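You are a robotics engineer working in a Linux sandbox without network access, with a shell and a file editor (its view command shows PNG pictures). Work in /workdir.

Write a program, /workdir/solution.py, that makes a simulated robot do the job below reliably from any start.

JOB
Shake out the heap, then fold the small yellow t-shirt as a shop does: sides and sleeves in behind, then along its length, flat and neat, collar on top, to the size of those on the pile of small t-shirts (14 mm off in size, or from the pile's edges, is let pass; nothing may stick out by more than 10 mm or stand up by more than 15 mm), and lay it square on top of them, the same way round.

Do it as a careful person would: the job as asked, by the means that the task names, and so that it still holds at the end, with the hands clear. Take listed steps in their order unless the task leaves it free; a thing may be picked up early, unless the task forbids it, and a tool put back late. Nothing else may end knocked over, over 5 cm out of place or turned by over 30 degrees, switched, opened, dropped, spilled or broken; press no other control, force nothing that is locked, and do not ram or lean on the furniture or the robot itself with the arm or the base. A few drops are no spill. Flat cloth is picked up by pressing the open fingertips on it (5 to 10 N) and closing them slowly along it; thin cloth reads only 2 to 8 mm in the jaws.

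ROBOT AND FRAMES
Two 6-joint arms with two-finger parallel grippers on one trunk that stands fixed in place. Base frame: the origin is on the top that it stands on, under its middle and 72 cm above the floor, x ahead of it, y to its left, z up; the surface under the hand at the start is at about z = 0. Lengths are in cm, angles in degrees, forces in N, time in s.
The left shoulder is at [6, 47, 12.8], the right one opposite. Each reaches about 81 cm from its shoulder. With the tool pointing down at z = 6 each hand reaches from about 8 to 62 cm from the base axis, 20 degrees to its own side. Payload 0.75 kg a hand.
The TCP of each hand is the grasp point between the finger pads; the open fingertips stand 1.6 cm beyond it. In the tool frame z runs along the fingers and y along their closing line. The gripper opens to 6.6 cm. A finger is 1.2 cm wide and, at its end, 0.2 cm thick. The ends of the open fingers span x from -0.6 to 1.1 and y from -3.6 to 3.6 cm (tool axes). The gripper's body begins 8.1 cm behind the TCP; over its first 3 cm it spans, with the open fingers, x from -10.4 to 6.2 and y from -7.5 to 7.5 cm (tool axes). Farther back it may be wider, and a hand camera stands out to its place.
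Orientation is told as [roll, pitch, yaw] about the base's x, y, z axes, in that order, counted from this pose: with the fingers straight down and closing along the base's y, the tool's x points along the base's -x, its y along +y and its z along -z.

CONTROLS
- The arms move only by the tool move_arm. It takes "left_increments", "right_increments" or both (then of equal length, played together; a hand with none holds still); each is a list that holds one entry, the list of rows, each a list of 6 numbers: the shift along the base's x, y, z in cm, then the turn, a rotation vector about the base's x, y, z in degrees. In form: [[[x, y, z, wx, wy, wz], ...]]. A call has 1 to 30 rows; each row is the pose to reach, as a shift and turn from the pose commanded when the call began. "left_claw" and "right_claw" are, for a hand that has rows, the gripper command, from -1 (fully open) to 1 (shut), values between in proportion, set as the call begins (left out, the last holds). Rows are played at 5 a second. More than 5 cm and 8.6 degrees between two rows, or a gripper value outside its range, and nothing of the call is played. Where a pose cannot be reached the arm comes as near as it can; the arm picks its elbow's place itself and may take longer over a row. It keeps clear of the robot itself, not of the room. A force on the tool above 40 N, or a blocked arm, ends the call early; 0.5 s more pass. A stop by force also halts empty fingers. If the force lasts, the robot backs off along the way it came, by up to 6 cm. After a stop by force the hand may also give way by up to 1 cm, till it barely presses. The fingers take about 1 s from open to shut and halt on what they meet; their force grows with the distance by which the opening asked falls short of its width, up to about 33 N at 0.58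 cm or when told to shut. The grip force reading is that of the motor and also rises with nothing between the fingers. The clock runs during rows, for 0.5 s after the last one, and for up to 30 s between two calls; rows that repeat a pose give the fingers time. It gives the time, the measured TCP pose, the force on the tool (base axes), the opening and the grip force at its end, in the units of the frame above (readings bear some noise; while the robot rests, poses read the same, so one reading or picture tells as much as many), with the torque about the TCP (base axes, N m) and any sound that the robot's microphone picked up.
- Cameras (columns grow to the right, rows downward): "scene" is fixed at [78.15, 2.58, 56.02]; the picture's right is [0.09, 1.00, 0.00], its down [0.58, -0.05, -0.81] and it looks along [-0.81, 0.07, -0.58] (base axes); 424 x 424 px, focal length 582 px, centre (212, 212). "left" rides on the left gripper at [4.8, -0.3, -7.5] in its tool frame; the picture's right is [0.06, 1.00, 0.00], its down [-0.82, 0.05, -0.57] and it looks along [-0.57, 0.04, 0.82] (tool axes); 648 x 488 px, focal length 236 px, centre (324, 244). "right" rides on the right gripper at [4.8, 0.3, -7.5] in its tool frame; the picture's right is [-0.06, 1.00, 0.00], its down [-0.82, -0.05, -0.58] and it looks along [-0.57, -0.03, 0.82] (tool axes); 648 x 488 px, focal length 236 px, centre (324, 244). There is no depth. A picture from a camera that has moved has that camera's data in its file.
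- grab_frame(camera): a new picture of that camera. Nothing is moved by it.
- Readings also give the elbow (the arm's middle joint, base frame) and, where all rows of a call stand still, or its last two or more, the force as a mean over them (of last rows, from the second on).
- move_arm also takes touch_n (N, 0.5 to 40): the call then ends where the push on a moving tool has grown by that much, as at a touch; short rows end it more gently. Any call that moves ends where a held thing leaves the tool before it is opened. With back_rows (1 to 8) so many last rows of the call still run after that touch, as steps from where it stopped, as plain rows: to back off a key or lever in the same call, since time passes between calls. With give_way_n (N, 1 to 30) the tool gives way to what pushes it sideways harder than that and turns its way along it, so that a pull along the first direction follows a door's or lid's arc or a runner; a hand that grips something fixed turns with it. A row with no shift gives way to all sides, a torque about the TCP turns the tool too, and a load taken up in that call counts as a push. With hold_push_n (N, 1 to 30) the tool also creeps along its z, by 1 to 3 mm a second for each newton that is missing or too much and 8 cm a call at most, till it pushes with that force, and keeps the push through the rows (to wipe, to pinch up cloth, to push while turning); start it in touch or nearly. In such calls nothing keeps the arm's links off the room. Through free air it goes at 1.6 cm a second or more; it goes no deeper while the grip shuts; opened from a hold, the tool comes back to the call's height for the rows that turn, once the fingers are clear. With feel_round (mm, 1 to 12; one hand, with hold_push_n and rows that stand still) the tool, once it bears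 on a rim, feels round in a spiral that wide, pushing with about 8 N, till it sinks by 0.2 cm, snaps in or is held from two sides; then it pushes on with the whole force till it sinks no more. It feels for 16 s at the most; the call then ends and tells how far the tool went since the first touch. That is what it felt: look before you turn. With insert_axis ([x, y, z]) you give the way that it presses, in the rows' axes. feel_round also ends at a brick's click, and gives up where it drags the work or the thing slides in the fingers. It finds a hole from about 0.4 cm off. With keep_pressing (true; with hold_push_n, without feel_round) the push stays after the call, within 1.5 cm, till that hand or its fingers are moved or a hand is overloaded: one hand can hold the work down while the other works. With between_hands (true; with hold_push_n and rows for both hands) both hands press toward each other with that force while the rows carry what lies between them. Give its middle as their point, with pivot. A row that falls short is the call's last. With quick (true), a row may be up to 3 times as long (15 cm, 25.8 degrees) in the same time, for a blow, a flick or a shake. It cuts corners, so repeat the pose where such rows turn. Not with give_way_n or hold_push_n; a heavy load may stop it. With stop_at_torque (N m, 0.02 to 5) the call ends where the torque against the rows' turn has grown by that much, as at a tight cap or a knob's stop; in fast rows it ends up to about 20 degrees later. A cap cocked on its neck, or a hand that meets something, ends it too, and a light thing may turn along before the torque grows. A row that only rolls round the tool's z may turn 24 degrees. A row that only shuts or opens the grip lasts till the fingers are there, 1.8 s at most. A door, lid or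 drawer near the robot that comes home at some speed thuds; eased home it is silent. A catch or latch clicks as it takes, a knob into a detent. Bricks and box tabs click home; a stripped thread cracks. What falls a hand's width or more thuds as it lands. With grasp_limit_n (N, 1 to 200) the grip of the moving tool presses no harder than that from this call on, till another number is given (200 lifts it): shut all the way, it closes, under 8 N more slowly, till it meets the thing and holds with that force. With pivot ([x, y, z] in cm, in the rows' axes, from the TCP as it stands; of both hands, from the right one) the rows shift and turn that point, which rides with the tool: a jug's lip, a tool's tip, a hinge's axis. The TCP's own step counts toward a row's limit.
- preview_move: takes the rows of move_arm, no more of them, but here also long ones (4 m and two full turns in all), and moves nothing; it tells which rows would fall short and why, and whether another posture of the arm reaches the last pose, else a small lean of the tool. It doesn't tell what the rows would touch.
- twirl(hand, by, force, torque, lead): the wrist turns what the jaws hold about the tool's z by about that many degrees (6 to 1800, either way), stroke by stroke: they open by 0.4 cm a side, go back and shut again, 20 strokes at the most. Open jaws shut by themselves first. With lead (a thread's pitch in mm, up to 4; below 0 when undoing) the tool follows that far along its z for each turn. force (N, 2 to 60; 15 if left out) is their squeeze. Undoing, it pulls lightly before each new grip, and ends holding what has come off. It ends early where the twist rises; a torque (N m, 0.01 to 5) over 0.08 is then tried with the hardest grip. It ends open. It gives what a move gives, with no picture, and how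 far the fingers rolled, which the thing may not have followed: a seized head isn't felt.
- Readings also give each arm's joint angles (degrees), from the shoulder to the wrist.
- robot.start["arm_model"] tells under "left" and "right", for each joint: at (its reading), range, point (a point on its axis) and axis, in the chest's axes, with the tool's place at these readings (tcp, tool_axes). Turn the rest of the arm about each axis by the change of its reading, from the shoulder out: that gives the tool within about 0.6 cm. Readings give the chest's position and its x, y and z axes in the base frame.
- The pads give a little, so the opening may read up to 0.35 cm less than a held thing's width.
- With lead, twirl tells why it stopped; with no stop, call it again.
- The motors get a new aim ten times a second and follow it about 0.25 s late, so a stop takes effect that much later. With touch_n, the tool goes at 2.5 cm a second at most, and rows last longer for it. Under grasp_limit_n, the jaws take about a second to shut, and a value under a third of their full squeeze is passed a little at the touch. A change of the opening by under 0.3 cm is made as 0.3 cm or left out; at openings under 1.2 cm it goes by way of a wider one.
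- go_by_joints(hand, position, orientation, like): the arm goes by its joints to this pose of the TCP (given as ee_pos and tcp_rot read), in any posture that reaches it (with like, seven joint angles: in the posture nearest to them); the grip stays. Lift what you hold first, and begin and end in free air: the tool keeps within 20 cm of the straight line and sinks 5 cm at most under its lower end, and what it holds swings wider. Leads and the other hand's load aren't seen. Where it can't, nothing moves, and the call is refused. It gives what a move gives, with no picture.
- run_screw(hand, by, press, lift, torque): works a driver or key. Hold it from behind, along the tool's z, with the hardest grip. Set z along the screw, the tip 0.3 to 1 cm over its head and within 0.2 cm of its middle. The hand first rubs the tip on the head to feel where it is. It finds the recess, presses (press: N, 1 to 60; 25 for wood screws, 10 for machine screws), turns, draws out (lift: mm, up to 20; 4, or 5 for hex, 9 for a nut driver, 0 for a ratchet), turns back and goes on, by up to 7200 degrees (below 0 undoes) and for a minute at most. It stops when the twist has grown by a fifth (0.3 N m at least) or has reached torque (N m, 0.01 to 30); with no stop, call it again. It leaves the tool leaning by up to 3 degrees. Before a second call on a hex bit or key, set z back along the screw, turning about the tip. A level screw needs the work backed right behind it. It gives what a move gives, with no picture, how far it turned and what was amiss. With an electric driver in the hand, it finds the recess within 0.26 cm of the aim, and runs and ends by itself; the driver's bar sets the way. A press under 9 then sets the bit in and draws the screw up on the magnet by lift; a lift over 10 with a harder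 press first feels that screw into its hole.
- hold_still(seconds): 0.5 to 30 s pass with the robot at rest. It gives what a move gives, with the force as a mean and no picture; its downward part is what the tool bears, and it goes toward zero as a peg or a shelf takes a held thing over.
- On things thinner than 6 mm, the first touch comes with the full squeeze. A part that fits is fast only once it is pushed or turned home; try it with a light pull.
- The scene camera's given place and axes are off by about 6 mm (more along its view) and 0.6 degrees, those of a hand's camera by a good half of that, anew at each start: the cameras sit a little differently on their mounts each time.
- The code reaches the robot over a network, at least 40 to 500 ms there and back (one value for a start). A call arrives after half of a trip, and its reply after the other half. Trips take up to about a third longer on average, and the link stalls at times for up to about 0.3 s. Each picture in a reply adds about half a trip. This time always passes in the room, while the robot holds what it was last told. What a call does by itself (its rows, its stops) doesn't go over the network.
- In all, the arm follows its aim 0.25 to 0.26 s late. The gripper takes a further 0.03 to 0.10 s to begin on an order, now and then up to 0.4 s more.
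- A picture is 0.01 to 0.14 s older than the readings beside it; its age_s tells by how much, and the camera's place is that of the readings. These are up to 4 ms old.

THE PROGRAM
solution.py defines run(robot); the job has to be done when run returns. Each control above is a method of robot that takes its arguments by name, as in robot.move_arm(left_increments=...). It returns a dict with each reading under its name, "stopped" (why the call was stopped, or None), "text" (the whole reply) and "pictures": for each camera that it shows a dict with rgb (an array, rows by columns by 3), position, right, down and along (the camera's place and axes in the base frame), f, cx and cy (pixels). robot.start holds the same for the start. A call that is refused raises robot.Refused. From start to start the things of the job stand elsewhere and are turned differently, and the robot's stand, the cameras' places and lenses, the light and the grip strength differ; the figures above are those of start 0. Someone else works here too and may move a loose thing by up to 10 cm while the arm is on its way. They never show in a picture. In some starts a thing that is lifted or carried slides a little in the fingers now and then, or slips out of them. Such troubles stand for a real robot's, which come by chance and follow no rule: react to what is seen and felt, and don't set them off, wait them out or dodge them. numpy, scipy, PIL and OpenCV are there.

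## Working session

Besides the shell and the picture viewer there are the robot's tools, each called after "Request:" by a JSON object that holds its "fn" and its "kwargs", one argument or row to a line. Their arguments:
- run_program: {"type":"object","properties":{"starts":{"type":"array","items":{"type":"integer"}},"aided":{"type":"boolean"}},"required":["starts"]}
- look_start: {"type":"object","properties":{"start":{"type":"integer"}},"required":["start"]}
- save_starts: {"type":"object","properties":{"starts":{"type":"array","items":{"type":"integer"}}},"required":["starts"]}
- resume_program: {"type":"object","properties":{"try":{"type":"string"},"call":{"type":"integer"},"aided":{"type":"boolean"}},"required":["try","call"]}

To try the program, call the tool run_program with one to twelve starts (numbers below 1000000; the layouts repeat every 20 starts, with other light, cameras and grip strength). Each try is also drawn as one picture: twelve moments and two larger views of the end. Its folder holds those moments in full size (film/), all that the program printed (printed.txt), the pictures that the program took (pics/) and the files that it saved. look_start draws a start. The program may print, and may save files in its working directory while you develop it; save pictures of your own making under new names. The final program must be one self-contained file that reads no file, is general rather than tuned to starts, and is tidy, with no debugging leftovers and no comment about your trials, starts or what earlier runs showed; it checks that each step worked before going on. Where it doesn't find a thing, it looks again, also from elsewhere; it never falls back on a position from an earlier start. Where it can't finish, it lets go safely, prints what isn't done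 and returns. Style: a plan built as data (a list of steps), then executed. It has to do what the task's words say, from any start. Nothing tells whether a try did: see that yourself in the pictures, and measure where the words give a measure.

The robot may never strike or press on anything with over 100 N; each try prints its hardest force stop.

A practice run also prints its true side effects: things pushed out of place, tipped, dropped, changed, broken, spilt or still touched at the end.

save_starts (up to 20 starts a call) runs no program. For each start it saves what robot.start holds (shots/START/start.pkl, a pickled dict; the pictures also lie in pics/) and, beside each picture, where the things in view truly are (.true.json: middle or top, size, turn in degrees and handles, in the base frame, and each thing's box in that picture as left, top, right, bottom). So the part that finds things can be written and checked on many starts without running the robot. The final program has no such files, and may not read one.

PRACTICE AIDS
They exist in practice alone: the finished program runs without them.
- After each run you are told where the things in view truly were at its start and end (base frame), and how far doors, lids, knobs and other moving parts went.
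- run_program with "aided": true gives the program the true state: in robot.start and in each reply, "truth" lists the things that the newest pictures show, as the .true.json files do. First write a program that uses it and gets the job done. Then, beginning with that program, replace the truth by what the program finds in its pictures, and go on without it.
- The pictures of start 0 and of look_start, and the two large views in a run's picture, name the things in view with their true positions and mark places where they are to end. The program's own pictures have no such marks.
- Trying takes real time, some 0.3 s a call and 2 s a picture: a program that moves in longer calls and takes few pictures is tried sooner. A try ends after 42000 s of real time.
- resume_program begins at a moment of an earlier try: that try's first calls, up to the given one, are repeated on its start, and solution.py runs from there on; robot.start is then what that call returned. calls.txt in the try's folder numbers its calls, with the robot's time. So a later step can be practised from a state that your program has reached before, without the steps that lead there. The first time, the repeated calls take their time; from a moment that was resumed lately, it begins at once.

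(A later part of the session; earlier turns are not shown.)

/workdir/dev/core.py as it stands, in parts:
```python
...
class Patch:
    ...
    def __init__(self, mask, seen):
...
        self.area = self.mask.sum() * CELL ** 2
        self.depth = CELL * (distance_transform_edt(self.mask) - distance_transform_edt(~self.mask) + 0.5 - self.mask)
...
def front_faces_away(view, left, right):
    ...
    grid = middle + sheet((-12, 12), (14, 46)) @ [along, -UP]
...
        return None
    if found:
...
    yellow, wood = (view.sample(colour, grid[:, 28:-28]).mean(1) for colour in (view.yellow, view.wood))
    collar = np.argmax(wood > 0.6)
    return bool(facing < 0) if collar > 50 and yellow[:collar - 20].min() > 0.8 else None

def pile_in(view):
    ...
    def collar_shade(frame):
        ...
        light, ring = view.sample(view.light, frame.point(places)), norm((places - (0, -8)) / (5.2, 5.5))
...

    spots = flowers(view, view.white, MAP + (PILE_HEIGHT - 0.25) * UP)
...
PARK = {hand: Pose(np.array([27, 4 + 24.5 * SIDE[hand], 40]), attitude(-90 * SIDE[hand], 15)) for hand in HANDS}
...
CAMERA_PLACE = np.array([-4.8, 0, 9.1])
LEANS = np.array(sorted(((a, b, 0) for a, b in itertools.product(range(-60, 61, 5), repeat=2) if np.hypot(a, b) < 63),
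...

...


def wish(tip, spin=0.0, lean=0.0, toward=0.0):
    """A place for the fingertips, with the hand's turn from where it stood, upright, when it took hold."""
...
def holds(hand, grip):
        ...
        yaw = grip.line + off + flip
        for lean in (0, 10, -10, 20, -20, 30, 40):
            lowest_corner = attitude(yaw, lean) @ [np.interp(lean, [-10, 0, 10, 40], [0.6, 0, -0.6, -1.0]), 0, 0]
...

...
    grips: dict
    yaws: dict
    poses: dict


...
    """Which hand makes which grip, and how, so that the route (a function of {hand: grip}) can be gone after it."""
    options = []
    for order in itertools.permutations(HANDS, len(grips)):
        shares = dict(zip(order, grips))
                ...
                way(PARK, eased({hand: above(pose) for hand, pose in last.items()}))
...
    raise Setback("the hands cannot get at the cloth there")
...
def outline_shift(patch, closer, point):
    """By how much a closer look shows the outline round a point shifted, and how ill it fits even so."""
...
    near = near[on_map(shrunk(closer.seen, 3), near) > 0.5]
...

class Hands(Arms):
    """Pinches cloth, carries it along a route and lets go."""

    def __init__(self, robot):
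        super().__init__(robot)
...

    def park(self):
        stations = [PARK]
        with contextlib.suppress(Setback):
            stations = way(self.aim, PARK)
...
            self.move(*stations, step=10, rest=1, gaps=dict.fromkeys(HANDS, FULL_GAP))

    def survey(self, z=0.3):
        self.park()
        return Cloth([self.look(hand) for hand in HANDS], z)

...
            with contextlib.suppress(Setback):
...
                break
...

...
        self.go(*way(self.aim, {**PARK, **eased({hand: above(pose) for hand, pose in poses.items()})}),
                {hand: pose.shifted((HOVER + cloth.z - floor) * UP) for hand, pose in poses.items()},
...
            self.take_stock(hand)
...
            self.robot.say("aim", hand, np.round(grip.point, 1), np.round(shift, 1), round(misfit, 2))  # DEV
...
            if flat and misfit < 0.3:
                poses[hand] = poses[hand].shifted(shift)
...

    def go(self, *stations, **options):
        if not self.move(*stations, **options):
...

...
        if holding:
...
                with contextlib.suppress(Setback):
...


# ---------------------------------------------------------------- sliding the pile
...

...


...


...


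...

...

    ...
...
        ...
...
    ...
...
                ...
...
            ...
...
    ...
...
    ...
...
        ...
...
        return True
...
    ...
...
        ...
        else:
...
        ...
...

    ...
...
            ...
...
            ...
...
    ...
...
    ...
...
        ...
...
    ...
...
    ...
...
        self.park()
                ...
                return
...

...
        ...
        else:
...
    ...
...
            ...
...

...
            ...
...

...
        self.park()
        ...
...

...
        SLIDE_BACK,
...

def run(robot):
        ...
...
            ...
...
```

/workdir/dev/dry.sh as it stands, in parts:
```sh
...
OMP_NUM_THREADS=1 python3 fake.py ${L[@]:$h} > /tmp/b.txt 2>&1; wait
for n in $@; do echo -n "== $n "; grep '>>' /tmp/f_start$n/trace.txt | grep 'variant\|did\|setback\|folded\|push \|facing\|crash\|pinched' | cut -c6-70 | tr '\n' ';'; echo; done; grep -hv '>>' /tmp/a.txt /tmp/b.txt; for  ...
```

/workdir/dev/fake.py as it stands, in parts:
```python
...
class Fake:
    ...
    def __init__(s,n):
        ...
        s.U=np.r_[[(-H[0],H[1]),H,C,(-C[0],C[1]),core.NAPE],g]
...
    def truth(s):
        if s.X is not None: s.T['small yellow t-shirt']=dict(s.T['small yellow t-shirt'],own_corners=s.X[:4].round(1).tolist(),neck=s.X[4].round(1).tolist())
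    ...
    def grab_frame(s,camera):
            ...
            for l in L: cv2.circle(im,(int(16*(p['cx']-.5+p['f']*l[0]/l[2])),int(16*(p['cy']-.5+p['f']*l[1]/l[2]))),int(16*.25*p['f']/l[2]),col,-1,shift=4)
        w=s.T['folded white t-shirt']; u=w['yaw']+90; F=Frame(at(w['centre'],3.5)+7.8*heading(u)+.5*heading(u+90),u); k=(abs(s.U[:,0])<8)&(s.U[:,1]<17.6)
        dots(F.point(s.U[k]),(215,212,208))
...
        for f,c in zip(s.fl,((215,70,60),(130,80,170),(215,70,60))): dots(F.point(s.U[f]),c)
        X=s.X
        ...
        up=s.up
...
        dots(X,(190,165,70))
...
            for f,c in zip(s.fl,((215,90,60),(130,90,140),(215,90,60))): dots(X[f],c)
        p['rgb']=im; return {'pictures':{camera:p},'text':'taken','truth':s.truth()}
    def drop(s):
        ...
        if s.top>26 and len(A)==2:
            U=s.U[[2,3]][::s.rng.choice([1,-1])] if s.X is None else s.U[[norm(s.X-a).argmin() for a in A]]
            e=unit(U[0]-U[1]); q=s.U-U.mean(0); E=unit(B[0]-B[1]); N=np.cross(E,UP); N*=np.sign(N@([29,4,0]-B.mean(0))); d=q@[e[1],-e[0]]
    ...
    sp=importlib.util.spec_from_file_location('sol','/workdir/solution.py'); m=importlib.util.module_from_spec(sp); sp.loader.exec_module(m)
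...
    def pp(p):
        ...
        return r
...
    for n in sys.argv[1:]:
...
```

View /workdir/view/a.jpg

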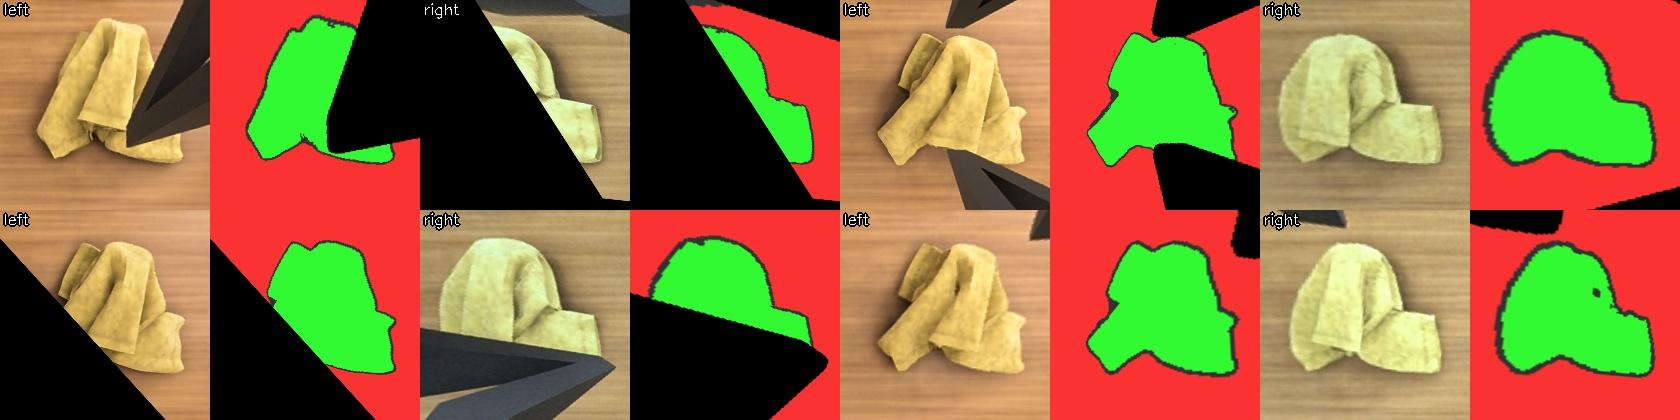

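```bash
cd /workdir && export OMP_NUM_THREADS=1 && cat > dev/ed.py <<'E'
def sub(p,a,b):
    p='/workdir/'+p; s=open(p).read(); assert s.count(a)==1,(p,s.count(a),a); open(p,'w').write(s.replace(a,b))
def cut(p,a,b,new):
    p='/workdir/'+p; s=open(p).read(); i=s.index(a); j=s.index(b,i) if b else len(s); open(p,'w').write(s[:i]+new+s[j:])
E
cd dev && python3 - <<'E'
from ed import *
sub('src/d_cloth.py',"""        self.mask, self.seen = binary_fill_holes(largest(blur(mask, 0.8) > 0.5)), seen
""","""        self.mask = binary_fill_holes(largest(blur(mask, 0.8) > 0.5))
        self.seen = seen & ~grown(mask & ~grown(self.mask, 2), 2)
""")
sub('src/e_find.py',"""        return light[ring > 1.05].mean() - light[(ring > 0.7) & (ring < 0.95)].mean()
""","""        shade = np.median(light[ring > 1.05]) - np.median(light[(ring > 0.7) & (ring < 0.95)])
        return shade if view.sample(view.white, frame.point(places)).mean() > 0.9 else 0.03
""")
sub('src/e_find.py',"""    from_afar = bool((view.place - middle) @ cross(along, UP) > 0)
    found = flowers(view, view.yellow, grid)
    if found:
        return from_afar if len(found) > 1 else None
""","""    facing = unit(at(view.place - middle)) @ cross(along, UP)
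    found = len(flowers(view, view.yellow, grid))
    if abs(facing) < 0.3 or found == 1:
        return None
    if found:
        return bool(facing > 0)
""")
sub('src/e_find.py',"return not from_afar if","return bool(facing < 0) if")
cut('src/f_hands.py',"def corner_grip" if 0 else "def wish(","def wish(",'''def corner_grip(corner):
    return Grip(corner.point + 1.3 * corner.inward, azimuth(corner.inward) + 90, 45)


''')
cut('src/f_hands.py',"class Hands(Arms):","    def go(self",'''class Hands(Arms):
    """Pinches cloth, carries it along a route and lets go."""

    def __init__(self, robot):
        super().__init__(robot)
        self.yaws, self.taken_at = {}, {}

    def park(self):
        stations = [PARK]
        with contextlib.suppress(Setback):
            stations = way(self.aim, PARK)
        if any(norm(self.aim[hand].tip - PARK[hand].tip) > 2 for hand in HANDS):
            self.move(*stations, step=10, rest=1, gaps=dict.fromkeys(HANDS, FULL_GAP))

    def survey(self, z=0.3):
        self.park()
        return Cloth([self.look(hand) for hand in HANDS], z)

    def look_from(self, target, slant, bearing):
        for pose in viewpoints(target, slant, bearing)[:8]:
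            with contextlib.suppress(Setback):
                way(PARK, {"right": pose})
                self.go(*way(self.aim, {"right": pose}), step=10, rest=1, gaps={"right": FULL_GAP})
                break
        return self.look("right")

    def take(self, cloth, hold, floor=0.0, flat=True):
        """Makes the grips of a hold, after a close look at each. The outline of flat cloth sets the aim right."""
        poses = {hand: pose.shifted(floor * UP) for hand, pose in hold.poses.items()}
        self.go(*way(self.aim, {**PARK, **eased({hand: above(pose) for hand, pose in poses.items()})}),
                {hand: pose.shifted((HOVER + cloth.z - floor) * UP) for hand, pose in poses.items()},
                step=10, rest=1, gaps={hand: grip.gap for hand, grip in hold.grips.items()})
        self.yaws, self.taken_at = hold.yaws, {}
        for hand, grip in hold.grips.items():
            self.take_stock(hand)
            shift, misfit = outline_shift(cloth.patch, Cloth([self.look(hand)], cloth.z).patch, grip.point)
            self.robot.say("aim", hand, np.round(grip.point, 1), np.round(shift, 1), round(misfit, 2))  # DEV
            if misfit > (0.8 if flat else 1.4):
                raise Setback("the shirt is no longer where it was seen")
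            if flat and misfit < 0.3:
                poses[hand] = poses[hand].shifted(shift)
        self.go(*({hand: pose.shifted(z * UP) for hand, pose in poses.items()} for z in (0.9, 0.1)), step=3)
        self.play({hand: [self.aim[hand]] * 3 for hand in poses}, dict.fromkeys(poses, 0), hold_push_n=PINCH_FORCE)
        self.check_hold()
        self.taken_at = poses

''')
sub('src/f_hands.py',"                return shares, yaws, poses","                return Hold(shares, yaws, poses)")
sub('src/f_hands.py',"def choose_holds(grips, route, hands=HANDS):",'''class Hold(NamedTuple):
    """For each hand its grip, and the yaw and the pose in which it makes it."""
    grips: dict
    yaws: dict
    poses: dict


def choose_hold(grips, route):''')
sub('src/f_hands.py',"itertools.permutations(hands, len(grips))","itertools.permutations(HANDS, len(grips))")
sub('src/f_hands.py',"near = patch.outline[norm(patch.outline - at(point)) < 5]","apart = norm(patch.outline - at(point))\n    near = patch.outline[apart < apart.min() + 4]")
open('/workdir/src/f_hands.py','a').write('''
    def put_down(self):
        """Brings what is still held down: where it was taken if it hangs low, else drawn out over the free table."""
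        holding = [hand for hand in self.yaws if hand in self.taken_at and self.gap(hand) > EMPTY_GAP]
        if holding:
            stations = [{hand: pose.shifted(UP) for hand, pose in self.taken_at.items()}]
            if max(self.aim[hand].tip[2] for hand in holding) > 27:
                drawn = np.mean([SIDE[hand] for hand in holding]) * np.array([0, 9, 0])
                with contextlib.suppress(Setback):
                    stations = route_poses(self.aim, self.yaws, [
                        {hand: wish(MIDDLE + shift + (0, 9 * SIDE[hand], 0)) for hand in self.yaws}
                        for shift in ((-6, 0, 38) - drawn, (12, 0, 2) + drawn)])
            self.move(*stations)
        self.let_go()
''')
sub('src/f_hands.py',"CAMERA_PLACE =","MIDDLE = np.array([30.0, 6.0, 0.0])  # Of the part of the table that both hands reach.\nCAMERA_PLACE =")
open('/workdir/src/g_push.py','a').write('''

def out_of_hand(pile):
    """By how much the pile stands too far for the left hand, or too near to the trunk for the right one."""
    stretch = max(norm(at(pile.frame.point((4.5, down)) - SHOULDER["left"])) for down in (-9, 9.5))
    return max(stretch - 68.3, 2 * (21 - pile.frame.point((-5.8, 9.5))[0]))


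def pushes_into_reach(pile, outline):
    """Pushes that bring the pile within reach of both hands and keep it off the outline, with their costs."""
    for x, y, spin in itertools.product(range(22, 40), range(-26, -10), range(-25, 46, 5)):
        goal = pile._replace(centre=at((x, y)), up=pile.up + spin)
        if out_of_hand(goal) < 0 and goal.beyond(outline).min() > 2.5:
            push = plan_push(pile, goal)
            yield push.risk + norm(goal.centre - pile.centre) / 25 + abs(spin) / 100 + out_of_hand(goal) / 4, push


def pushes_toward(pile, home):
    """Pushes that end at or near the pile's own place, with their costs."""
    for x, y, spin in itertools.product(range(-6, 7), range(-6, 7), range(-24, 25, 4)):
        push = plan_push(pile, home._replace(centre=home.centre + (x, y, 0), up=home.up + spin))
        yield 4 * max(push.risk, 0.7) + np.hypot(x, y) + abs(spin) / 6, push
''')
E
cd ..; cat > src/h_routes.py <<'E'


# ---------------------------------------------------------------- the routes of the hands

class Lay(NamedTuple):
    """How a hanging shirt is drawn out on the table: where the hands end, their course and how long their run is."""
    end: np.ndarray
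    course: float
    run: float

    @property
    def line(self):
        """The azimuth from the right hand to the left one."""
        return (self.course + 120) % 180 - 30


AWAY, SIDEWAYS, INWARD = Lay(at((46.5, 4.5)), 0, 30), Lay(at((27, -1)), -90, 17), Lay(at((14, 3)), 192, 35)
END_DROP, HEM_DROP, HEM_SPAN, WIDEST_SPAN = 28, 33, 23.5, 36
# Where the shirt lies to be folded, and how far from its middle line its right and its left side are creased.
FOLDING_PLACE = Frame(at((47.05, 6.4)), 12.0)
CREASE = {-1: 6.9, 1: 7.3}
LIFT_INSET, LIFT_GAP = 3.2, 5.5


class Hang:
    """A shirt that hangs from both hands by its drop."""

    def __init__(self, grips, drop, span=None):
        self.points, self.drop = {hand: grip.point for hand, grip in grips.items()}, drop
        apart = self.points["left"] - self.points["right"]
        self.line, self.span = 90 + wrap(azimuth(apart) - 90), span or min(norm(apart) - 2, WIDEST_SPAN)

    def held(self, middle, z, line, slack=0.0, lean=0.0, toward=0.0):
        return {hand: wish(at(middle + SIDE[hand] * (self.span - slack) / 2 * heading(line), z),
                           line - self.line, lean, toward) for hand in HANDS}

    def lift(self, middle=MIDDLE, line=90):
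        start, spin = np.mean(list(self.points.values()), 0), line - self.line
        return [{hand: wish(at(point + 0.2 * (middle - start), 7)) for hand, point in self.points.items()},
                self.held((start + middle) / 2, self.drop / 2 + 7, self.line + 0.3 * spin, 1),
                self.held(middle, self.drop + 3, self.line + 0.7 * spin), self.held(middle, self.drop + 5, line)]

    def lay(self, lay, lean=0.0, brush=0.0):
        """The last station is where the opened fingers brush to."""
        stations = ((lay.run, self.drop + 2.5, 0, 0), (lay.run - 0.5, self.drop - 0.5, 0, 0), (6, 3.5, 0.5, 0.7),
                    (0, 0.9, 1, 1), (-brush, 1.4, 1, 1))
        return [self.held(lay.end - back * heading(lay.course), z, lay.line, slack, part * lean, lay.course + 180)
                for back, z, slack, part in stations]


def showing_places(hang, yaws, scene):
    """Where to hang the shirt so that the scene camera sees its lower end past the arms; the best first."""
    found = []
    for x, y, line in itertools.product((24, 30, 36, 42), (0, 6, 12), (70, 90, 110)):
        with contextlib.suppress(Setback):
            poses = eased({hand: Pose(tip, rot @ attitude(yaws[hand]))
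                           for hand, (tip, rot) in hang.held(at((x, y)), hang.drop + 5, line).items()})
            targets = np.array([(x, y, z) + side * heading(line) for z in (2, 22) for side in (-5, 5)])
            sight = np.linspace(targets, scene.place, 25).reshape(-1, 1, 3)
            clear = min((norm(sight - arm_balls(*item)) - RADII).min() for item in poses.items())
            inside = (scene.centre - abs(scene.pixels(targets) - scene.centre)).min()
            square = abs(unit(at(scene.place - (x, y, 0))) @ heading(line + 90))
            detour = norm(at((x, y)) - MIDDLE) / 40 + abs(line - 90) / 150
            found.append((min(clear, 4) / 4 + min(inside, 20) / 30 + 2 * min(square, 0.8) - detour, at((x, y)), line))
    return [place[1:] for place in sorted(found, key=lambda place: -place[0])]


def extent(patch, frame, axis, where, band=1.0):
    """The outline's least and greatest place across (axis 0) or down (axis 1), within a band of the other axis."""
    places = frame.place(patch.outline)
    within = places[abs(places[:, 1 - axis] - where) < band, axis]
    if not len(within):
        raise Spoilt("the shirt is out of shape")
    return within.min(), within.max()


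def side_grips(patch, frame, side):
    """At both ends of the crease: on the shoulder and on the hem."""
    crease = CREASE[side]
    top, bottom = extent(patch, frame, 1, side * crease, 0.6)
    return [Grip(frame.point((crease, top + 1.6), side), frame.up + 90, 15, 3.0),
            Grip(frame.point((crease, bottom - 0.9), side), frame.up + 45 * side, 15, 3.4)]


def side_route(grips, frame, goal, side, height):
    """Lifts the crease till side and sleeve hang from it, then carries it out over them to its place in the goal."""
    def station(grip, out, z, leaning, stretch, part):
        across, down = frame.place(grip.point)
        place = across + side * out, down + stretch * np.sign(down - HEM_MIDDLE[1] / 2)
        return wish(at((1 - part) * frame.point(place) + part * goal.point(place), z),
                    part * wrap(goal.up - frame.up), 30 * leaning, frame.up - 90 * side)

    return [{hand: station(grip, *values) for hand, grip in grips.items()}
            for values in ((-2, 3, 0, 0.5, 0), (-height, height, 0.4, 0.9, 0), (-height, height, 0.4, 0.9, 0),
                           (-6.8, 5.8, 0.8, 0.9, 0), (-4.5, 3.4, 1, 0.9, 0.15), (-1, 1.3, 1, 0.5, 1), (0, 1.9, 1, 0.5, 1))]


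def length_route(grips, fold, half, pile):
    """Lifts the strip by its fold, sets both hanging ends on the pile's collar edge and draws the fold to the other."""
    ridge = LIFT_GAP / 2 - 0.7
    drop, end = half - ridge, PILE_LENGTH / 2 - 0.6 - ridge
    sides = {hand: fold.place(grip.point)[0] for hand, grip in grips.items()}
    sides = {hand: across + 0.2 * np.sign(across) for hand, across in sides.items()}
    up = [{hand: wish(at(fold.point((across, 0)), z)) for hand, across in sides.items()}
          for z in (6, PILE_HEIGHT + drop + 2)]
    down = [{hand: wish(at(pile.frame.point((across, place)), PILE_HEIGHT + z), wrap(pile.up - fold.up), lean, pile.up)
             for hand, across in sides.items()}
            for place, z, lean in ((-9.2, drop + 2, 0), (-9, drop - 0.5, 0), (-3.8, drop - 5, 6), (end - 4.4, 4.2, 21),
                                   (end, 1.4, 30), (end + ridge + 1.5, 2.3, 30))]
    return up + down
E
cat > src/i_job.py <<'E'


# ---------------------------------------------------------------- the job

# Places (x, y, z, yaw, lean) of the left and the right hand from which the cameras' errors are found.
LOOKOUTS = [((22, 14, 21, 0, 0), (30, -35, 21, 0, 0)), ((38, 14, 16, -90, 0), (34, -30, 28, 90, 0)),
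            ((36, 14, 26, -50, 28), (32, -16, 18, 60, 0))]
SIGHTS = ((8, 90), (40, 0), (40, 120), (40, 240))  # Slants and bearings for close looks at the pile.
MOST_SHAKES, MOST_SETBACKS = 12, 8


class Job(Hands):
    """The steps of the job. Each one ends by looking whether it has worked."""

    def __init__(self, robot):
        super().__init__(robot)
        self.scene = self.cloth = self.frame = self.pile = self.home = self.hem = None
        self.folded, self.spent, self.shakes, self.stacked = [], [], 0, False

    def take(self, *arguments, **options):
        self.cloth = None
        super().take(*arguments, **options)

    def look_over(self):
        views = [self.look(camera, picture) for camera, picture in self.robot.start["pictures"].items()
                 if self.state is self.robot.start or camera == "scene"]
        self.scene = next(view for view in views if view.camera == "scene")
        stations = [{hand: Pose(np.array(tip, float), attitude(yaw, lean, outward(hand, tip)))
                     for hand, (*tip, yaw, lean) in zip(HANDS, places)} for places in LOOKOUTS]
        for station in stations + [PARK]:
            self.move(station, step=10, rest=1)
            views += [self.look(hand) for hand in HANDS]
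        self.errors, support = fit_camera_errors(views)
        self.robot.say("cal", support, {k: np.round(v, 3).tolist() for k, v in self.errors.items()})  # DEV
        for hand in HANDS:
            self.take_stock(hand)
        if min(support.values()) < 100:
            raise Setback("the cameras do not agree")
        self.cloth = Cloth([view for view in views if view.camera in HANDS])
        self.pile = next(filter(None, map(pile_in, views)), None)
        self.find_pile()

    # ------------------------------------------------------------ shaking out

    def shake_out(self):
        """Hangs the shirt by two ends, then by its hem, until it lies flat and face up with its collar away."""
        self.folded, self.stacked = [], False
        while True:
            cloth = self.cloth = self.cloth or self.survey()
            if cloth.patch.area < 60:
                self.look_over()
                raise Setback("the shirt is not in sight")
            match = best_match(cloth.patch)
            flat = match.filled > 0.8 and all(match.near(place, side, 4.5) > 0.25
                                              for place in (NECK, HEM_CORNER) for side in (1, -1))
            face_up = flowers_face_up(cloth, match.frame) if flat else None
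            self.robot.say("state", round(match.score, 2), round(match.filled, 2), flat, face_up, round(match.frame.up))  # DEV
            if face_up and abs(wrap(match.frame.up - FOLDING_PLACE.up)) < 15 \
                    and norm(match.frame.origin - FOLDING_PLACE.origin) < 8:
                self.frame, self.hem = match.frame, None
                return
            self.shakes += 1
            if self.shakes > MOST_SHAKES:
                raise Setback("the shirt will not lie flat")
            ends = [end for end in cloth.loose_ends() if self.pile.beyond(end.point) > 3.5]
            self.hang_by_hem(cloth, ends, match, face_up) or self.shake_by_ends(cloth, ends) or self.draw_in(cloth)

    def hang_by_hem(self, cloth, ends, match, face_up):
        """Lays the shirt out from its hem; if that would leave it face down, lays it sideways to change hands."""
        places, self.hem, known = self.hem, None, self.hem is not None or face_up is not None
        if face_up is not None or places is None:
            places = {hand: match.frame.point(HEM_CORNER, SIDE[hand] * (-1 if face_up is False else 1))
                      for hand in HANDS}
        corners = [min(ends, key=lambda end: norm(end.point - places[hand]) - 3 * end.worth, default=None)
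                   for hand in HANDS]
        if not ends or not known and match.score < 0.36 \
                or any(norm(corner.point - places[hand]) > 3.5 for hand, corner in zip(HANDS, corners)):
            return False
        grips = [corner_grip(corner) for corner in corners]

        def route(shares):
            hang = Hang(shares, HEM_DROP, HEM_SPAN)
            crossed = abs(wrap(azimuth(grips[0].point - grips[1].point) - 90)) > 125
            if not known or (shares["left"] is grips[0]) != crossed:
                return hang.lift() + hang.lay(SIDEWAYS if known and crossed else INWARD, 20, 1.5)

        try:
            hold = choose_hold(grips, route)
        except Setback:
            return False
        hang, right_way = Hang(hold.grips, HEM_DROP, HEM_SPAN), hold.grips["left"] is grips[0] if known else None
        shows = [] if known else showing_places(hang, hold.yaws, self.scene)[:5:4]
        self.take(cloth, hold)
        self.carry(hang.lift(*shows[0]) if shows else hang.lift(), step=7)
        for middle, line in shows:
            if right_way is None:
                self.carry([hang.held(middle, HEM_DROP + 5, line)], rest=2)
                right_way = front_faces_away(self.look("scene"), *(self.pose(hand).tip for hand in HANDS))
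                self.robot.say("facing", right_way, middle, line)  # DEV
        lay = hang.lay(SIDEWAYS, 0, 1.5) if right_way is False else hang.lay(INWARD, 20, 1.5)
        self.carry(lay[:-1], step=6)
        if right_way is False:
            self.hem = {OTHER[hand]: pose.tip for hand, pose in lay[-1].items()}
        self.let_go(lay[-1])
        self.robot.say("did", "swap" if self.hem else "hem")  # DEV
        return True

    def shake_by_ends(self, cloth, ends):
        """Shakes the shirt by two clear corners that lie far apart, if it can be not by the same two as before."""
        def promise(pair):
            again = sum(all(min(norm(end.point - point) for point in points) < 4 for end in pair)
                        for points in self.spent[-2:])
            return norm(pair[0].point - pair[1].point) * np.prod([min(end.worth, 0.45) for end in pair]) * 0.5 ** again

        def route(shares):
            return Hang(shares, END_DROP).lift() + Hang(shares, END_DROP, WIDEST_SPAN).lay(AWAY)

        pairs = [pair for pair in itertools.combinations(ends, 2) if norm(pair[0].point - pair[1].point) > 12]
        for pair in sorted(pairs, key=promise, reverse=True)[:6]:
            with contextlib.suppress(Setback):
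                hold = choose_hold([corner_grip(end) for end in pair], route)
                break
        else:
            return False
        hang = Hang(hold.grips, END_DROP)
        self.take(cloth, hold, flat=False)
        self.carry(hang.lift(), step=8)
        self.draw_taut(hang)
        self.play({hand: [self.aim[hand].shifted(-6 * UP)] * 2 + [self.aim[hand]] * 2 for hand in HANDS}, quick=True)
        self.check_hold()
        lay = hang.lay(AWAY)
        self.carry(lay[:-1], step=6)
        self.let_go(lay[-1])
        self.spent = [[at(pose.tip) for pose in lay[-1].values()]]
        self.robot.say("did (ends)", round(hang.span, 1))  # DEV
        return True

    def draw_taut(self, hang):
        """Parts the hands until the cloth holds them back."""
        for hand in HANDS:
            self.take_stock(hand)
        while hang.span < WIDEST_SPAN:
            hang.span = min(max(hang.span + 5, 25), WIDEST_SPAN)
            self.carry(hang.lift()[-1:])
            reached = norm(self.pose("left").tip - self.pose("right").tip)
            self.robot.say("stretch", round(hang.span, 1), round(reached, 1))  # DEV
            if hang.span - reached > 1.8:
                hang.span = reached - 1
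                return

    def draw_in(self, cloth):
        """Picks the shirt up with one hand, wherever it can be pinched, and draws it out in the middle of the table."""
        on_pile = self.pile.beyond(cloth.patch.centre) < -2
        floor = PILE_HEIGHT if on_pile else 0.0
        cloth = Cloth(cloth.views, floor + 2)
        spots = cloth.patch.outline - 2.5 * cloth.patch.normals
        clear = self.pile.beyond(spots) < -2.5 if on_pile else self.pile.beyond(spots) > 5

        def route(shares):
            return [{hand: wish(tip) for hand in shares} for tip in
                    (at(grip.point, 25), at(MIDDLE - (6, 0, 0), 40), at(MIDDLE + (10, 0, 0), 5), at(MIDDLE + (14, 0, 0), 1))]

        for k in np.random.default_rng(self.shakes).permutation(np.flatnonzero(clear))[:20]:
            grip = Grip(spots[k], azimuth(cloth.patch.normals[k]) + 90, 45, 4.5)
            with contextlib.suppress(Setback):
                hold = choose_hold([grip], route)
                break
        else:
            raise Setback("no hand can get at the shirt")
        self.take(cloth, hold, floor, flat=False)
        self.carry(route(hold.grips), step=6)
        self.let_go()
        self.robot.say("did draw")  # DEV

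    # ------------------------------------------------------------ folding

    def check_folds(self):
        """Finds the shirt anew, and whether it lies flat with the folded sides tucked in."""
        if self.cloth is None:
            self.cloth = self.survey(0.7 if self.folded else 0.3)
            if self.cloth.patch.area < 380:
                raise Spoilt("the shirt is bunched up")
            limits = [side * (CREASE[side] + 0.3 if side in self.folded else CUFF_TOP[0]) for side in (-1, 1)]
            match = Match(self.cloth.patch, self.frame, np.c_[np.clip(PATTERN[:, 0], *limits), PATTERN[:, 1]])
            self.frame = match.frame
            across = self.frame.place(self.cloth.patch.outline)[:, 0]
            self.robot.say("edges", np.round(self.frame.origin, 1), round(self.frame.up), round(match.filled, 2), round(match.score, 2), np.round([extent(self.cloth.patch, self.frame, 0, d, 3.5) for d in (4, 11, 17, 25, 31)], 1).T.tolist(), self.robot.shirt["top_z"])  # DEV
            if match.filled < 0.8 or any((side * across).max() > CREASE[side] + 3.5 for side in self.folded):
                raise Spoilt("the shirt does not lie flat with its sides in")
        return self.cloth

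    def fold_side(self, side):
        cloth, frame = self.check_folds(), self.frame
        goal = Frame(frame.point((1.5, 0), side), frame.up) if self.folded else FOLDING_PLACE
        height = np.clip((side * frame.place(cloth.patch.outline)[:, 0]).max() - CREASE[side] + 0.5, 9.5, 11.5)

        def route(grips):
            return side_route(grips, frame, goal, side, height)

        hold = choose_hold(side_grips(cloth.patch, frame, side), route)
        stations = route(hold.grips)
        self.take(cloth, hold)
        self.carry(stations[:4], step=3.5)
        self.level_hands()
        self.carry(stations[4:-1], step=2.5)
        self.let_go(stations[-1], 2.2)
        self.robot.say("folded", side, round(height, 1))  # DEV
        self.frame, self.folded = goal, self.folded + [side]
        self.check_folds()

    def level_hands(self):
        """Count the next move from the heights that the hands have got to, and keep the pull between them."""
        for hand in HANDS:
            rise = (self.pose(hand).tip - self.aim[hand].tip)[2] * UP
            self.command[hand], self.aim[hand] = self.command[hand].shifted(rise), self.aim[hand].shifted(rise)

    def fold_onto_pile(self):
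        cloth, frame = self.check_folds(), self.frame
        top, bottom = extent(cloth.patch, frame, 1, 0, 5.5)
        down = (top + bottom) / 2 + 0.7
        right, left = extent(cloth.patch, frame, 0, down)
        fold = Frame(frame.point(((left + right) / 2, down)), frame.up)

        def route(grips):
            return length_route(grips, fold, down - top, self.pile)

        hold = choose_hold([Grip(frame.point((across, down)), frame.up, 0, LIFT_GAP)
                            for across in (left - LIFT_INSET, right + LIFT_INSET)], route)
        self.take(cloth, hold)
        self.robot.say("pinched", [self.gap(h) for h in HANDS], [round(57 * p.rot[2, 0]) for p in hold.poses.values()])  # DEV
        self.carry(route(hold.grips)[:3], step=3.5, rest=1)
        self.look("scene")  # DEV
        for seen in filter(None, (pile_in(self.look(hand)) for hand in HANDS)):
            if norm(seen.centre - self.pile.centre) > 2.5:
                self.pile = seen._replace(up=self.pile.up + wrap(2 * (seen.up - self.pile.up)) / 2)
        stations = route(hold.grips)
        self.carry(stations[2:4], step=3.5)
        for hand in HANDS:
            self.take_stock(hand)
        self.carry(stations[4:-1], step=3)
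        self.robot.say("laid", [(np.round(self.pose(h).tip - self.aim[h].tip, 1).tolist(), self.gap(h)) for h in HANDS]); self.look("right")  # DEV
        self.let_go(stations[-1], 2.8)
        self.robot.say("folded length")  # DEV
        self.stacked = True
        self.park()
        self.measure_stack()

    # ------------------------------------------------------------ the pile

    def stack_in(self, views):
        """The outline of the yellow shirt on the pile."""
        patch = Cloth(views, PILE_HEIGHT + 2, self.pile.beyond(MAP) < 10).patch
        return patch if patch.area > 150 else None

    def find_pile(self):
        """Looks at the pile from close by, and round about if it is not where it was."""
        self.park()
        places = [self.pile.centre] if self.pile else []
        for place, sight in itertools.product(places + [at((32, y)) for y in (-30, -45, -15)], SIGHTS[:2]):
            view = self.look_from(at(place, PILE_HEIGHT), *sight)
            stack = self.stacked and self.stack_in([view])
            pile = fit_box(stack, self.pile.up) if stack else pile_in(view)
            if pile:
                self.pile = Box(pile.centre, pile.up, PILE_WIDTH, PILE_LENGTH)
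                self.robot.say("pile", np.round(pile.centre[:2], 1), round(pile.up), [(t["centre"][:2], round(wrap(t["yaw"] + 90))) for k, t in sorted(self.robot.things.items())[::-1] if "folded" in k])  # DEV
                return
        raise Setback("the pile is not in sight")

    def slide_pile(self, pushes):
        self.park()
        for _, push in sorted(pushes, key=lambda option: option[0])[:12]:
            with contextlib.suppress(Setback):
                hand, approach, stations = push_poses(push)
                break
        else:
            raise Setback("no hand can slide the pile")
        self.robot.say("push", hand, np.round(push.goal.centre[:2], 1), round(push.goal.up), "risk", round(push.risk, 2))  # DEV
        self.go(*approach, stations[0], step=9, rest=1, gaps={hand: FULL_GAP})
        self.take_stock(hand)
        self.pile = push.goal
        self.go(*stations[1:-2], step=2)
        self.go(*stations[-2:])
        self.find_pile()

    def fetch_pile(self):
        self.find_pile()
        self.home = self.home or self.pile
        for _ in range(4):
            if out_of_hand(self.pile) < 0.5:
                self.park()
                return
            self.slide_pile(pushes_into_reach(self.pile, self.check_folds().patch.outline))
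        raise Setback("the pile is not within reach of both hands")

    def return_pile(self):
        if self.home is None:
            return
        self.find_pile()
        for _ in range(4):
            if norm(self.pile.centre - self.home.centre) < 2.7 and abs(wrap(self.pile.up - self.home.up)) < 17:
                return
            self.slide_pile(pushes_toward(self.pile, self.home))
        raise Setback("the pile is not back in its place")

    def measure_stack(self):
        """What is amiss with the shirt on the pile, if anything."""
        self.park()
        patch = self.stack_in([self.look_from(at(self.pile.centre, PILE_HEIGHT + 2), slant, self.pile.up + bearing)
                               for slant, bearing in SIGHTS])
        self.park()
        if not patch:
            raise Spoilt("the shirt is not on the pile")
        box = fit_box(patch, self.pile.up)
        self.robot.say("box", round(box.width, 1), round(box.length, 1), "out", round(self.pile.beyond(patch.outline).max(), 1), "stick", round(box.beyond(patch.outline).max(), 1), "rel", np.round(self.pile.frame.place(box.centre), 1), round(wrap(box.up - self.pile.up)), "ext", np.round([self.pile.frame.place(patch.outline).min(0), self.pile.frame.place(patch.outline).max(0)], 1).T.tolist(), "top", self.robot.shirt["top_z"])  # DEV


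class Step(NamedTuple):
    name: str
    action: object
    arguments: tuple = ()


SLIDE_BACK = Step("slide the pile back to its place", Job.return_pile)
PLAN = [Step("find the heap and the pile", Job.look_over),
        Step("shake the shirt out and lay it face up", Job.shake_out),
        Step("fold one side and its sleeve in behind", Job.fold_side, (-1,)),
        Step("fold the other side and its sleeve in behind", Job.fold_side, (1,)),
        Step("slide the pile to where both hands reach it", Job.fetch_pile),
        Step("fold the shirt along its length onto the pile", Job.fold_onto_pile),
        SLIDE_BACK,
        Step("look the finished pile over", Job.measure_stack)]


def run(robot):
    job, steps, setbacks = Job(robot), list(PLAN), 0
    while steps:
        try:
            steps[0].action(job, *steps[0].arguments)
            steps.pop(0)
        except (Setback, robot.Refused) as trouble:
            print(f"Could not {steps[0].name}: {trouble}")
            robot.say("setback", steps[0].name[:9], trouble)  # DEV
            job.put_down()
            setbacks += 1
            if isinstance(trouble, Spoilt):
                steps = [SLIDE_BACK] + PLAN[1:]
            if setbacks >= MOST_SETBACKS:
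                print("Not done: " + "; ".join(step.name for step in steps))
                steps = [SLIDE_BACK] if setbacks == MOST_SETBACKS else []
    job.park()
E
cat > solution.py <<'E'
import sys; sys.path.insert(0,'/workdir/dev')
import core, time, traceback
from rec import Rec, start_number
STARTS=[41,42,45,48,49,50,58,40,43,44,53,54]
V=[(3.2,6.4),(2.4,6.4),(3.9,6.4),(3.2,4.4),(3.9,5.2),(2.4,5.2),(3.2,5.4),(3.2,6.4),(3.9,6.4),(1.5,6.4),(3.2,5.4),(2.6,6.4)]
def run(robot):
    R=Rec(robot,limit=125); n=start_number(); k=STARTS.index(n) if n in STARTS else n%12
    core.LIFT_INSET,core.LIFT_GAP=V[k]; R.say('variant',V[k])
    try: core.run(R)
    except TimeoutError: R.say('timeout')
    except Exception: R.say('crash',traceback.format_exc())
E
cd dev; python3 - <<'E'
from ed import *
sub('dev/rec.py',"def __init__(s,robot):\n","def __init__(s,robot,limit=600):\n        s.limit=limit\n")
sub('dev/rec.py',"        def call(**k):\n","        def call(**k):\n            if time.time()-s.t0>60*(s.limit-12*('hold_push_n' in k)): raise TimeoutError\n")
cut('dev/fake.py',"    import ex\n","    for n in sys.argv","""    core.fit_camera_errors=lambda V:({k:0*v for k,v in core.SPREAD.items()},{'left':999,'right':999})
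    op=core.push_poses
    def pp(p):
        r=op(p); f.T['folded white t-shirt']=dict(f.T['folded white t-shirt'],centre=list(at(p.goal.centre,3)),yaw=p.goal.up-90)
        if f.X is not None and f.X[:,2].mean()>4: f.X=p.goal.centre+(f.X-p.pile.centre)@core.turn((p.goal.up-p.pile.up)*UP).T
        return r
    core.push_poses=pp
""")
sub('dev/fake.py',"        for f,c in zip(s.fl,((215,70,60)","        q=norm((s.U-(0,0))/(5.2,5.5)); dots(F.point(s.U[(q>.7)&(q<.95)]),(185,182,180))\n        for f,c in zip(s.fl,((215,70,60)")
sub('dev/fake.py',"8.9*heading(u),u)","7.8*heading(u)+.5*heading(u+90),u)")
sub('dev/fake.py',"        dots(X,(190,165,70))\n        if s.X is not None and s.up:","""        up=s.up
        if len(s.held)==2 and s.top>30 and s.X is not None:
            l,r=s.tip('left')[0],s.tip('right')[0]; X=(l+r)/2+np.outer(s.U[:,0],unit(l-r))+np.outer(s.U[:,1]-34,UP)
            up=(norm(s.held['left']-s.X[0])<norm(s.held['left']-s.X[1]))==((p['position']-l)@np.cross(l-r,UP)>0)
        dots(X,(190,165,70))
        if s.X is not None and up:""")
sub('dev/fake.py',"        s.fl=np.array([norm(s.U-(a,7.8))<1 for a in(-4.4,0,4.4)])\n","        s.fl=np.array([norm(s.U-(a,7.8))<1 for a in(-4.4,0,4.4)]); s.start['pictures']={c:s.grab_frame(c)['pictures'][c] for c in s.start['pictures']}\n")
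sub('dev/fake.py',"U=s.U[[2,3]][::s.rng.choice([1,-1])]","U=s.U[[2,3]][::s.rng.choice([1,-1])]")
sub('dev/dry.sh',"folded\\|push ' | cut -c6-80","folded\\|push \\|facing\\|crash\\|pinched' | cut -c6-70")
sub('dev/dry.sh',"grep -hv '>>' /tmp/a.txt /tmp/b.txt","grep -hv '>>' /tmp/a.txt /tmp/b.txt; for n in $@; do grep -A30 '>> crash' /tmp/f_start$n/trace.txt | tail -7; done")
E
cd ..; time dev/dry.sh 41 42
```

```text
== 41 variant (3.2, 6.4);did (ends) 36;facing True [30.  6.  0.] 110;did hem;folded -1 11.5;folded 1 11.5;push right [ 31. -15.] 18 risk 0.33;pinched [0.4, 0.4] [-19, -19];folded length;push right [ 27.6 -42.1] -17 risk 0.55;
== 42 variant (2.4, 6.4);did (ends) 36;facing False [30.  6.  0.] 90;did swap;did hem;folded -1 11.5;folded 1 11.5;push right [ 31. -15.] 15 risk 0.39;pinched [0.4, 0.4] [-10, -19];folded length;push right [ 33.8 -41.1] 15 risk 0.59;
41 t 171 off [-0.  -0.1  2. ]
42 t 188 off [0.  0.3 2. ]
real	0m11.482s
user	0m17.581s
sys	0m0.999s
```

```bash
cd /workdir; time dev/dry.sh 45 48 49 50 58 40 43 44 53 54 | cut -c1-330
```

```text
== 45 variant (3.9, 6.4);did (ends) 36;facing True [30.  6.  0.] 90;did hem;folded -1 11.5;folded 1 11.5;push right [ 30. -16.] 22 risk 1.38;pinched [0.4, 0.4] [-19, 37];folded length;push right [ 28.9 -29. ] 32 risk 1.77;
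== 48 variant (3.2, 4.4);did (ends) 36;facing False [30.  6.  0.] 110;did swap;did hem;folded -1 11.5;folded 1 11.5;push right [ 31. -15.] 17 risk 0.74;pinched [0.4, 0.4] [-19, -19];folded length;push right [ 30.1 -40.9] 12 risk 0.88;
== 49 variant (3.9, 5.2);did (ends) 36;facing False [30.  6.  0.] 110;did swap;did hem;folded -1 11.5;folded 1 11.5;push right [ 31. -15.] 8 risk 1.15;pinched [0.4, 0.4] [-19, 37];folded length;push right [ 31.1 -24.8] -37 risk 1.07;
== 50 variant (2.4, 5.2);did (ends) 36;facing True [30.  6.  0.] 90;did hem;folded -1 11.5;folded 1 11.5;push right [ 30. -16.] 22 risk 0.39;pinched [0.4, 0.4] [-10, -19];folded length;push right [ 36.2 -32.7] 37 risk 0.7;
== 58 variant (3.2, 5.4);did (ends) 36;facing True [30.  6.  0.] 110;did hem;folded -1 11.5;folded 1 11.5;push right [ 31. -15.] 16 risk 0.22;pinched [0.4, 0.4] [-19, -19];folded length;push right [ 34.7 -31.8] 1 risk 0.22;
== 40 variant (3.2, 6.4);did (ends) 36;facing True [30.  6.  0.] 90;did hem;folded -1 11.5;folded 1 11.5;push right [ 32. -14.] 13 risk 0.66;pinched [0.4, 0.4] [-19, -19];folded length;setback slide the no hand can slide the pile;setback slide the no hand can slide the pile;setback slide the no hand can slide the pile;setback sl
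== 43 variant (3.9, 6.4);did (ends) 36;facing True [30.  6.  0.] 110;did hem;folded -1 11.5;folded 1 11.5;push right [ 31. -15.] 18 risk 0.66;pinched [0.4, 0.4] [-19, 37];folded length;push right [ 29.  -32.2] -11 risk 0.75;
== 44 variant (1.5, 6.4);did (ends) 36;facing True [30.  6.  0.] 90;did hem;folded -1 11.5;folded 1 11.5;push right [ 31. -15.] 16 risk 0.76;pinched [0.4, 0.4] [19, -19];folded length;push right [ 27.2 -47.7] 2 risk 0.84;
== 53 variant (3.2, 5.4);did (ends) 36;facing True [30.  0.  0.] 110;did hem;folded -1 11.5;folded 1 11.5;push right [ 31. -15.] 18 risk 0.22;pinched [0.4, 0.4] [28, -19];folded length;push right [ 36.2 -42.6] -7 risk 0.22;
== 54 variant (2.6, 6.4);did (ends) 36;facing False [30.  6.  0.] 70;did swap;did hem;folded -1 11.5;folded 1 11.5;push right [ 31. -15.] 17 risk 0.23;pinched [0.4, 0.4] [-10, -19];folded length;push right [ 36.5 -41.6] 17 risk 0.46;
45 t 170 off [-0.1  0.   2. ]
48 t 194 off [0.1 0.1 2. ]
49 t 194 off [-0.1  0.   2. ]
50 t 167 off [-0.1 -0.3  2. ]
58 t 170 off [ 0.4 -0.1  2. ]
Could not slide the pile back to its place: no hand can slide the pile
Could not slide the pile back to its place: no hand can slide the pile
Could not slide the pile back to its place: no hand can slide the pile
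Could not slide the pile back to its place: no hand can slide the pile
Could not slide the pile back to its place: no hand can slide the pile
Could not slide the pile back to its place: no hand can slide the pile
Could not slide the pile back to its place: no hand can slide the pile
Could not slide the pile back to its place: no hand can slide the pile
Not done: slide the pile back to its place; look the finished pile over
Could not slide the pile back to its place: no hand can slide the pile
Not done: slide the pile back to its place
40 t 186 off [2.7 0.8 2. ]
43 t 178 off [ 0.1 -0.1  2. ]
44 t 172 off [0.4 0.3 2. ]
53 t 180 off [ 0.1 -0.2  2. ]
54 t 201 off [0.  0.3 2. ]
real	0m49.633s
user	1m26.968s
sys	0m1.841s
```

```bash
cd /workdir/dev; export OMP_NUM_THREADS=1; python3 - <<'E'
from ed import *
sub('src/f_hands.py',"(0, 10, -10, 20, -20, 30, 40)","(0, 10, -10, 20, -20, 30, -28, 40)")
from core import *
p=Box(at((32,-14)),13,16.3,17.8); h=Box(at((29,-26.8)),-22,16.3,17.8)
for c,q in sorted(pushes_toward(p,h),key=lambda o:o[0])[:200:12]:
    try: r=push_poses(q)[0]
    except Setback: r=None
    print(round(c,1),q.goal[:2],np.round(q.touch,1),round(q.facing),round(q.risk,2),r)
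E
grep '>> pile' /tmp/f_start40/trace.txt | head -5
```

```text
2.8 (array([ 29. , -26.8,   0. ]), -22) [32.6 -5.5  0. ] -77 0.67 right
4.5 (array([ 28. , -26.8,   0. ]), -18) [33.4 -5.3  0. ] -77 0.65 right
4.9 (array([ 28. , -27.8,   0. ]), -26) [32.8 -5.5  0. ] -77 0.68 right
5.1 (array([ 29. , -27.8,   0. ]), -14) [32.7 -5.5  0. ] -77 0.51 right
5.5 (array([ 29. , -28.8,   0. ]), -18) [32.4 -5.5  0. ] -77 0.51 right
5.7 (array([ 30. , -26.8,   0. ]), -30) [31.7 -5.7  0. ] -77 0.83 right
5.8 (array([ 29. , -29.8,   0. ]), -22) [32.  -5.6  0. ] -77 0.54 right
6.0 (array([ 30. , -29.8,   0. ]), -22) [31.6 -5.7  0. ] -77 0.55 right
6.2 (array([ 30. , -27.8,   0. ]), -10) [32.3 -5.6  0. ] -77 0.43 right
6.4 (array([ 30. , -28.8,   0. ]), -14) [32.  -5.6  0. ] -77 0.45 right
6.5 (array([ 27. , -26.8,   0. ]), -30) [33.4 -5.3  0. ] -77 0.78 right
6.5 (array([ 29. , -26.8,   0. ]), -38) [32.  -5.6  0. ] -77 0.97 right
6.7 (array([ 26. , -28.8,   0. ]), -22) [33.7 -5.2  0. ] -77 0.77 None
6.8 (array([ 31. , -26.8,   0. ]), -10) [31.8 -5.7  0. ] -77 0.45 right
6.9 (array([ 28. , -25.8,   0. ]), -10) [34.  -5.2  0. ] -77 0.88 None
7.0 (array([ 32. , -29.8,   0. ]), -22) [30.6 -6.   0. ] -77 0.55 right
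7.1 (array([ 31. , -24.8,   0. ]), -26) [31.7 -5.7  0. ] -77 0.9 right
  >> pile [ 29.  -26.8] -22 [([29.0, -26.8], -22), ([29.2, -27.2], -23)]
  >> pile [ 29.  -26.8] -22 [([29.0, -26.8], -22), ([29.2, -27.2], -23)]
  >> pile [ 32. -14.] 13 [([np.float64(32.0), np.float64(-14.0)], 13), ([29.2, -27.2], -23)]
  >> pile [ 34.6 -13.3] 13 [([np.float64(32.0), np.float64(-14.0)], 13), ([29.2, -27.2], -23)]
  >> pile [ 34.7 -13.3] 13 [([np.float64(32.0), np.float64(-14.0)], 13), ([29.2, -27.2], -23)]
```

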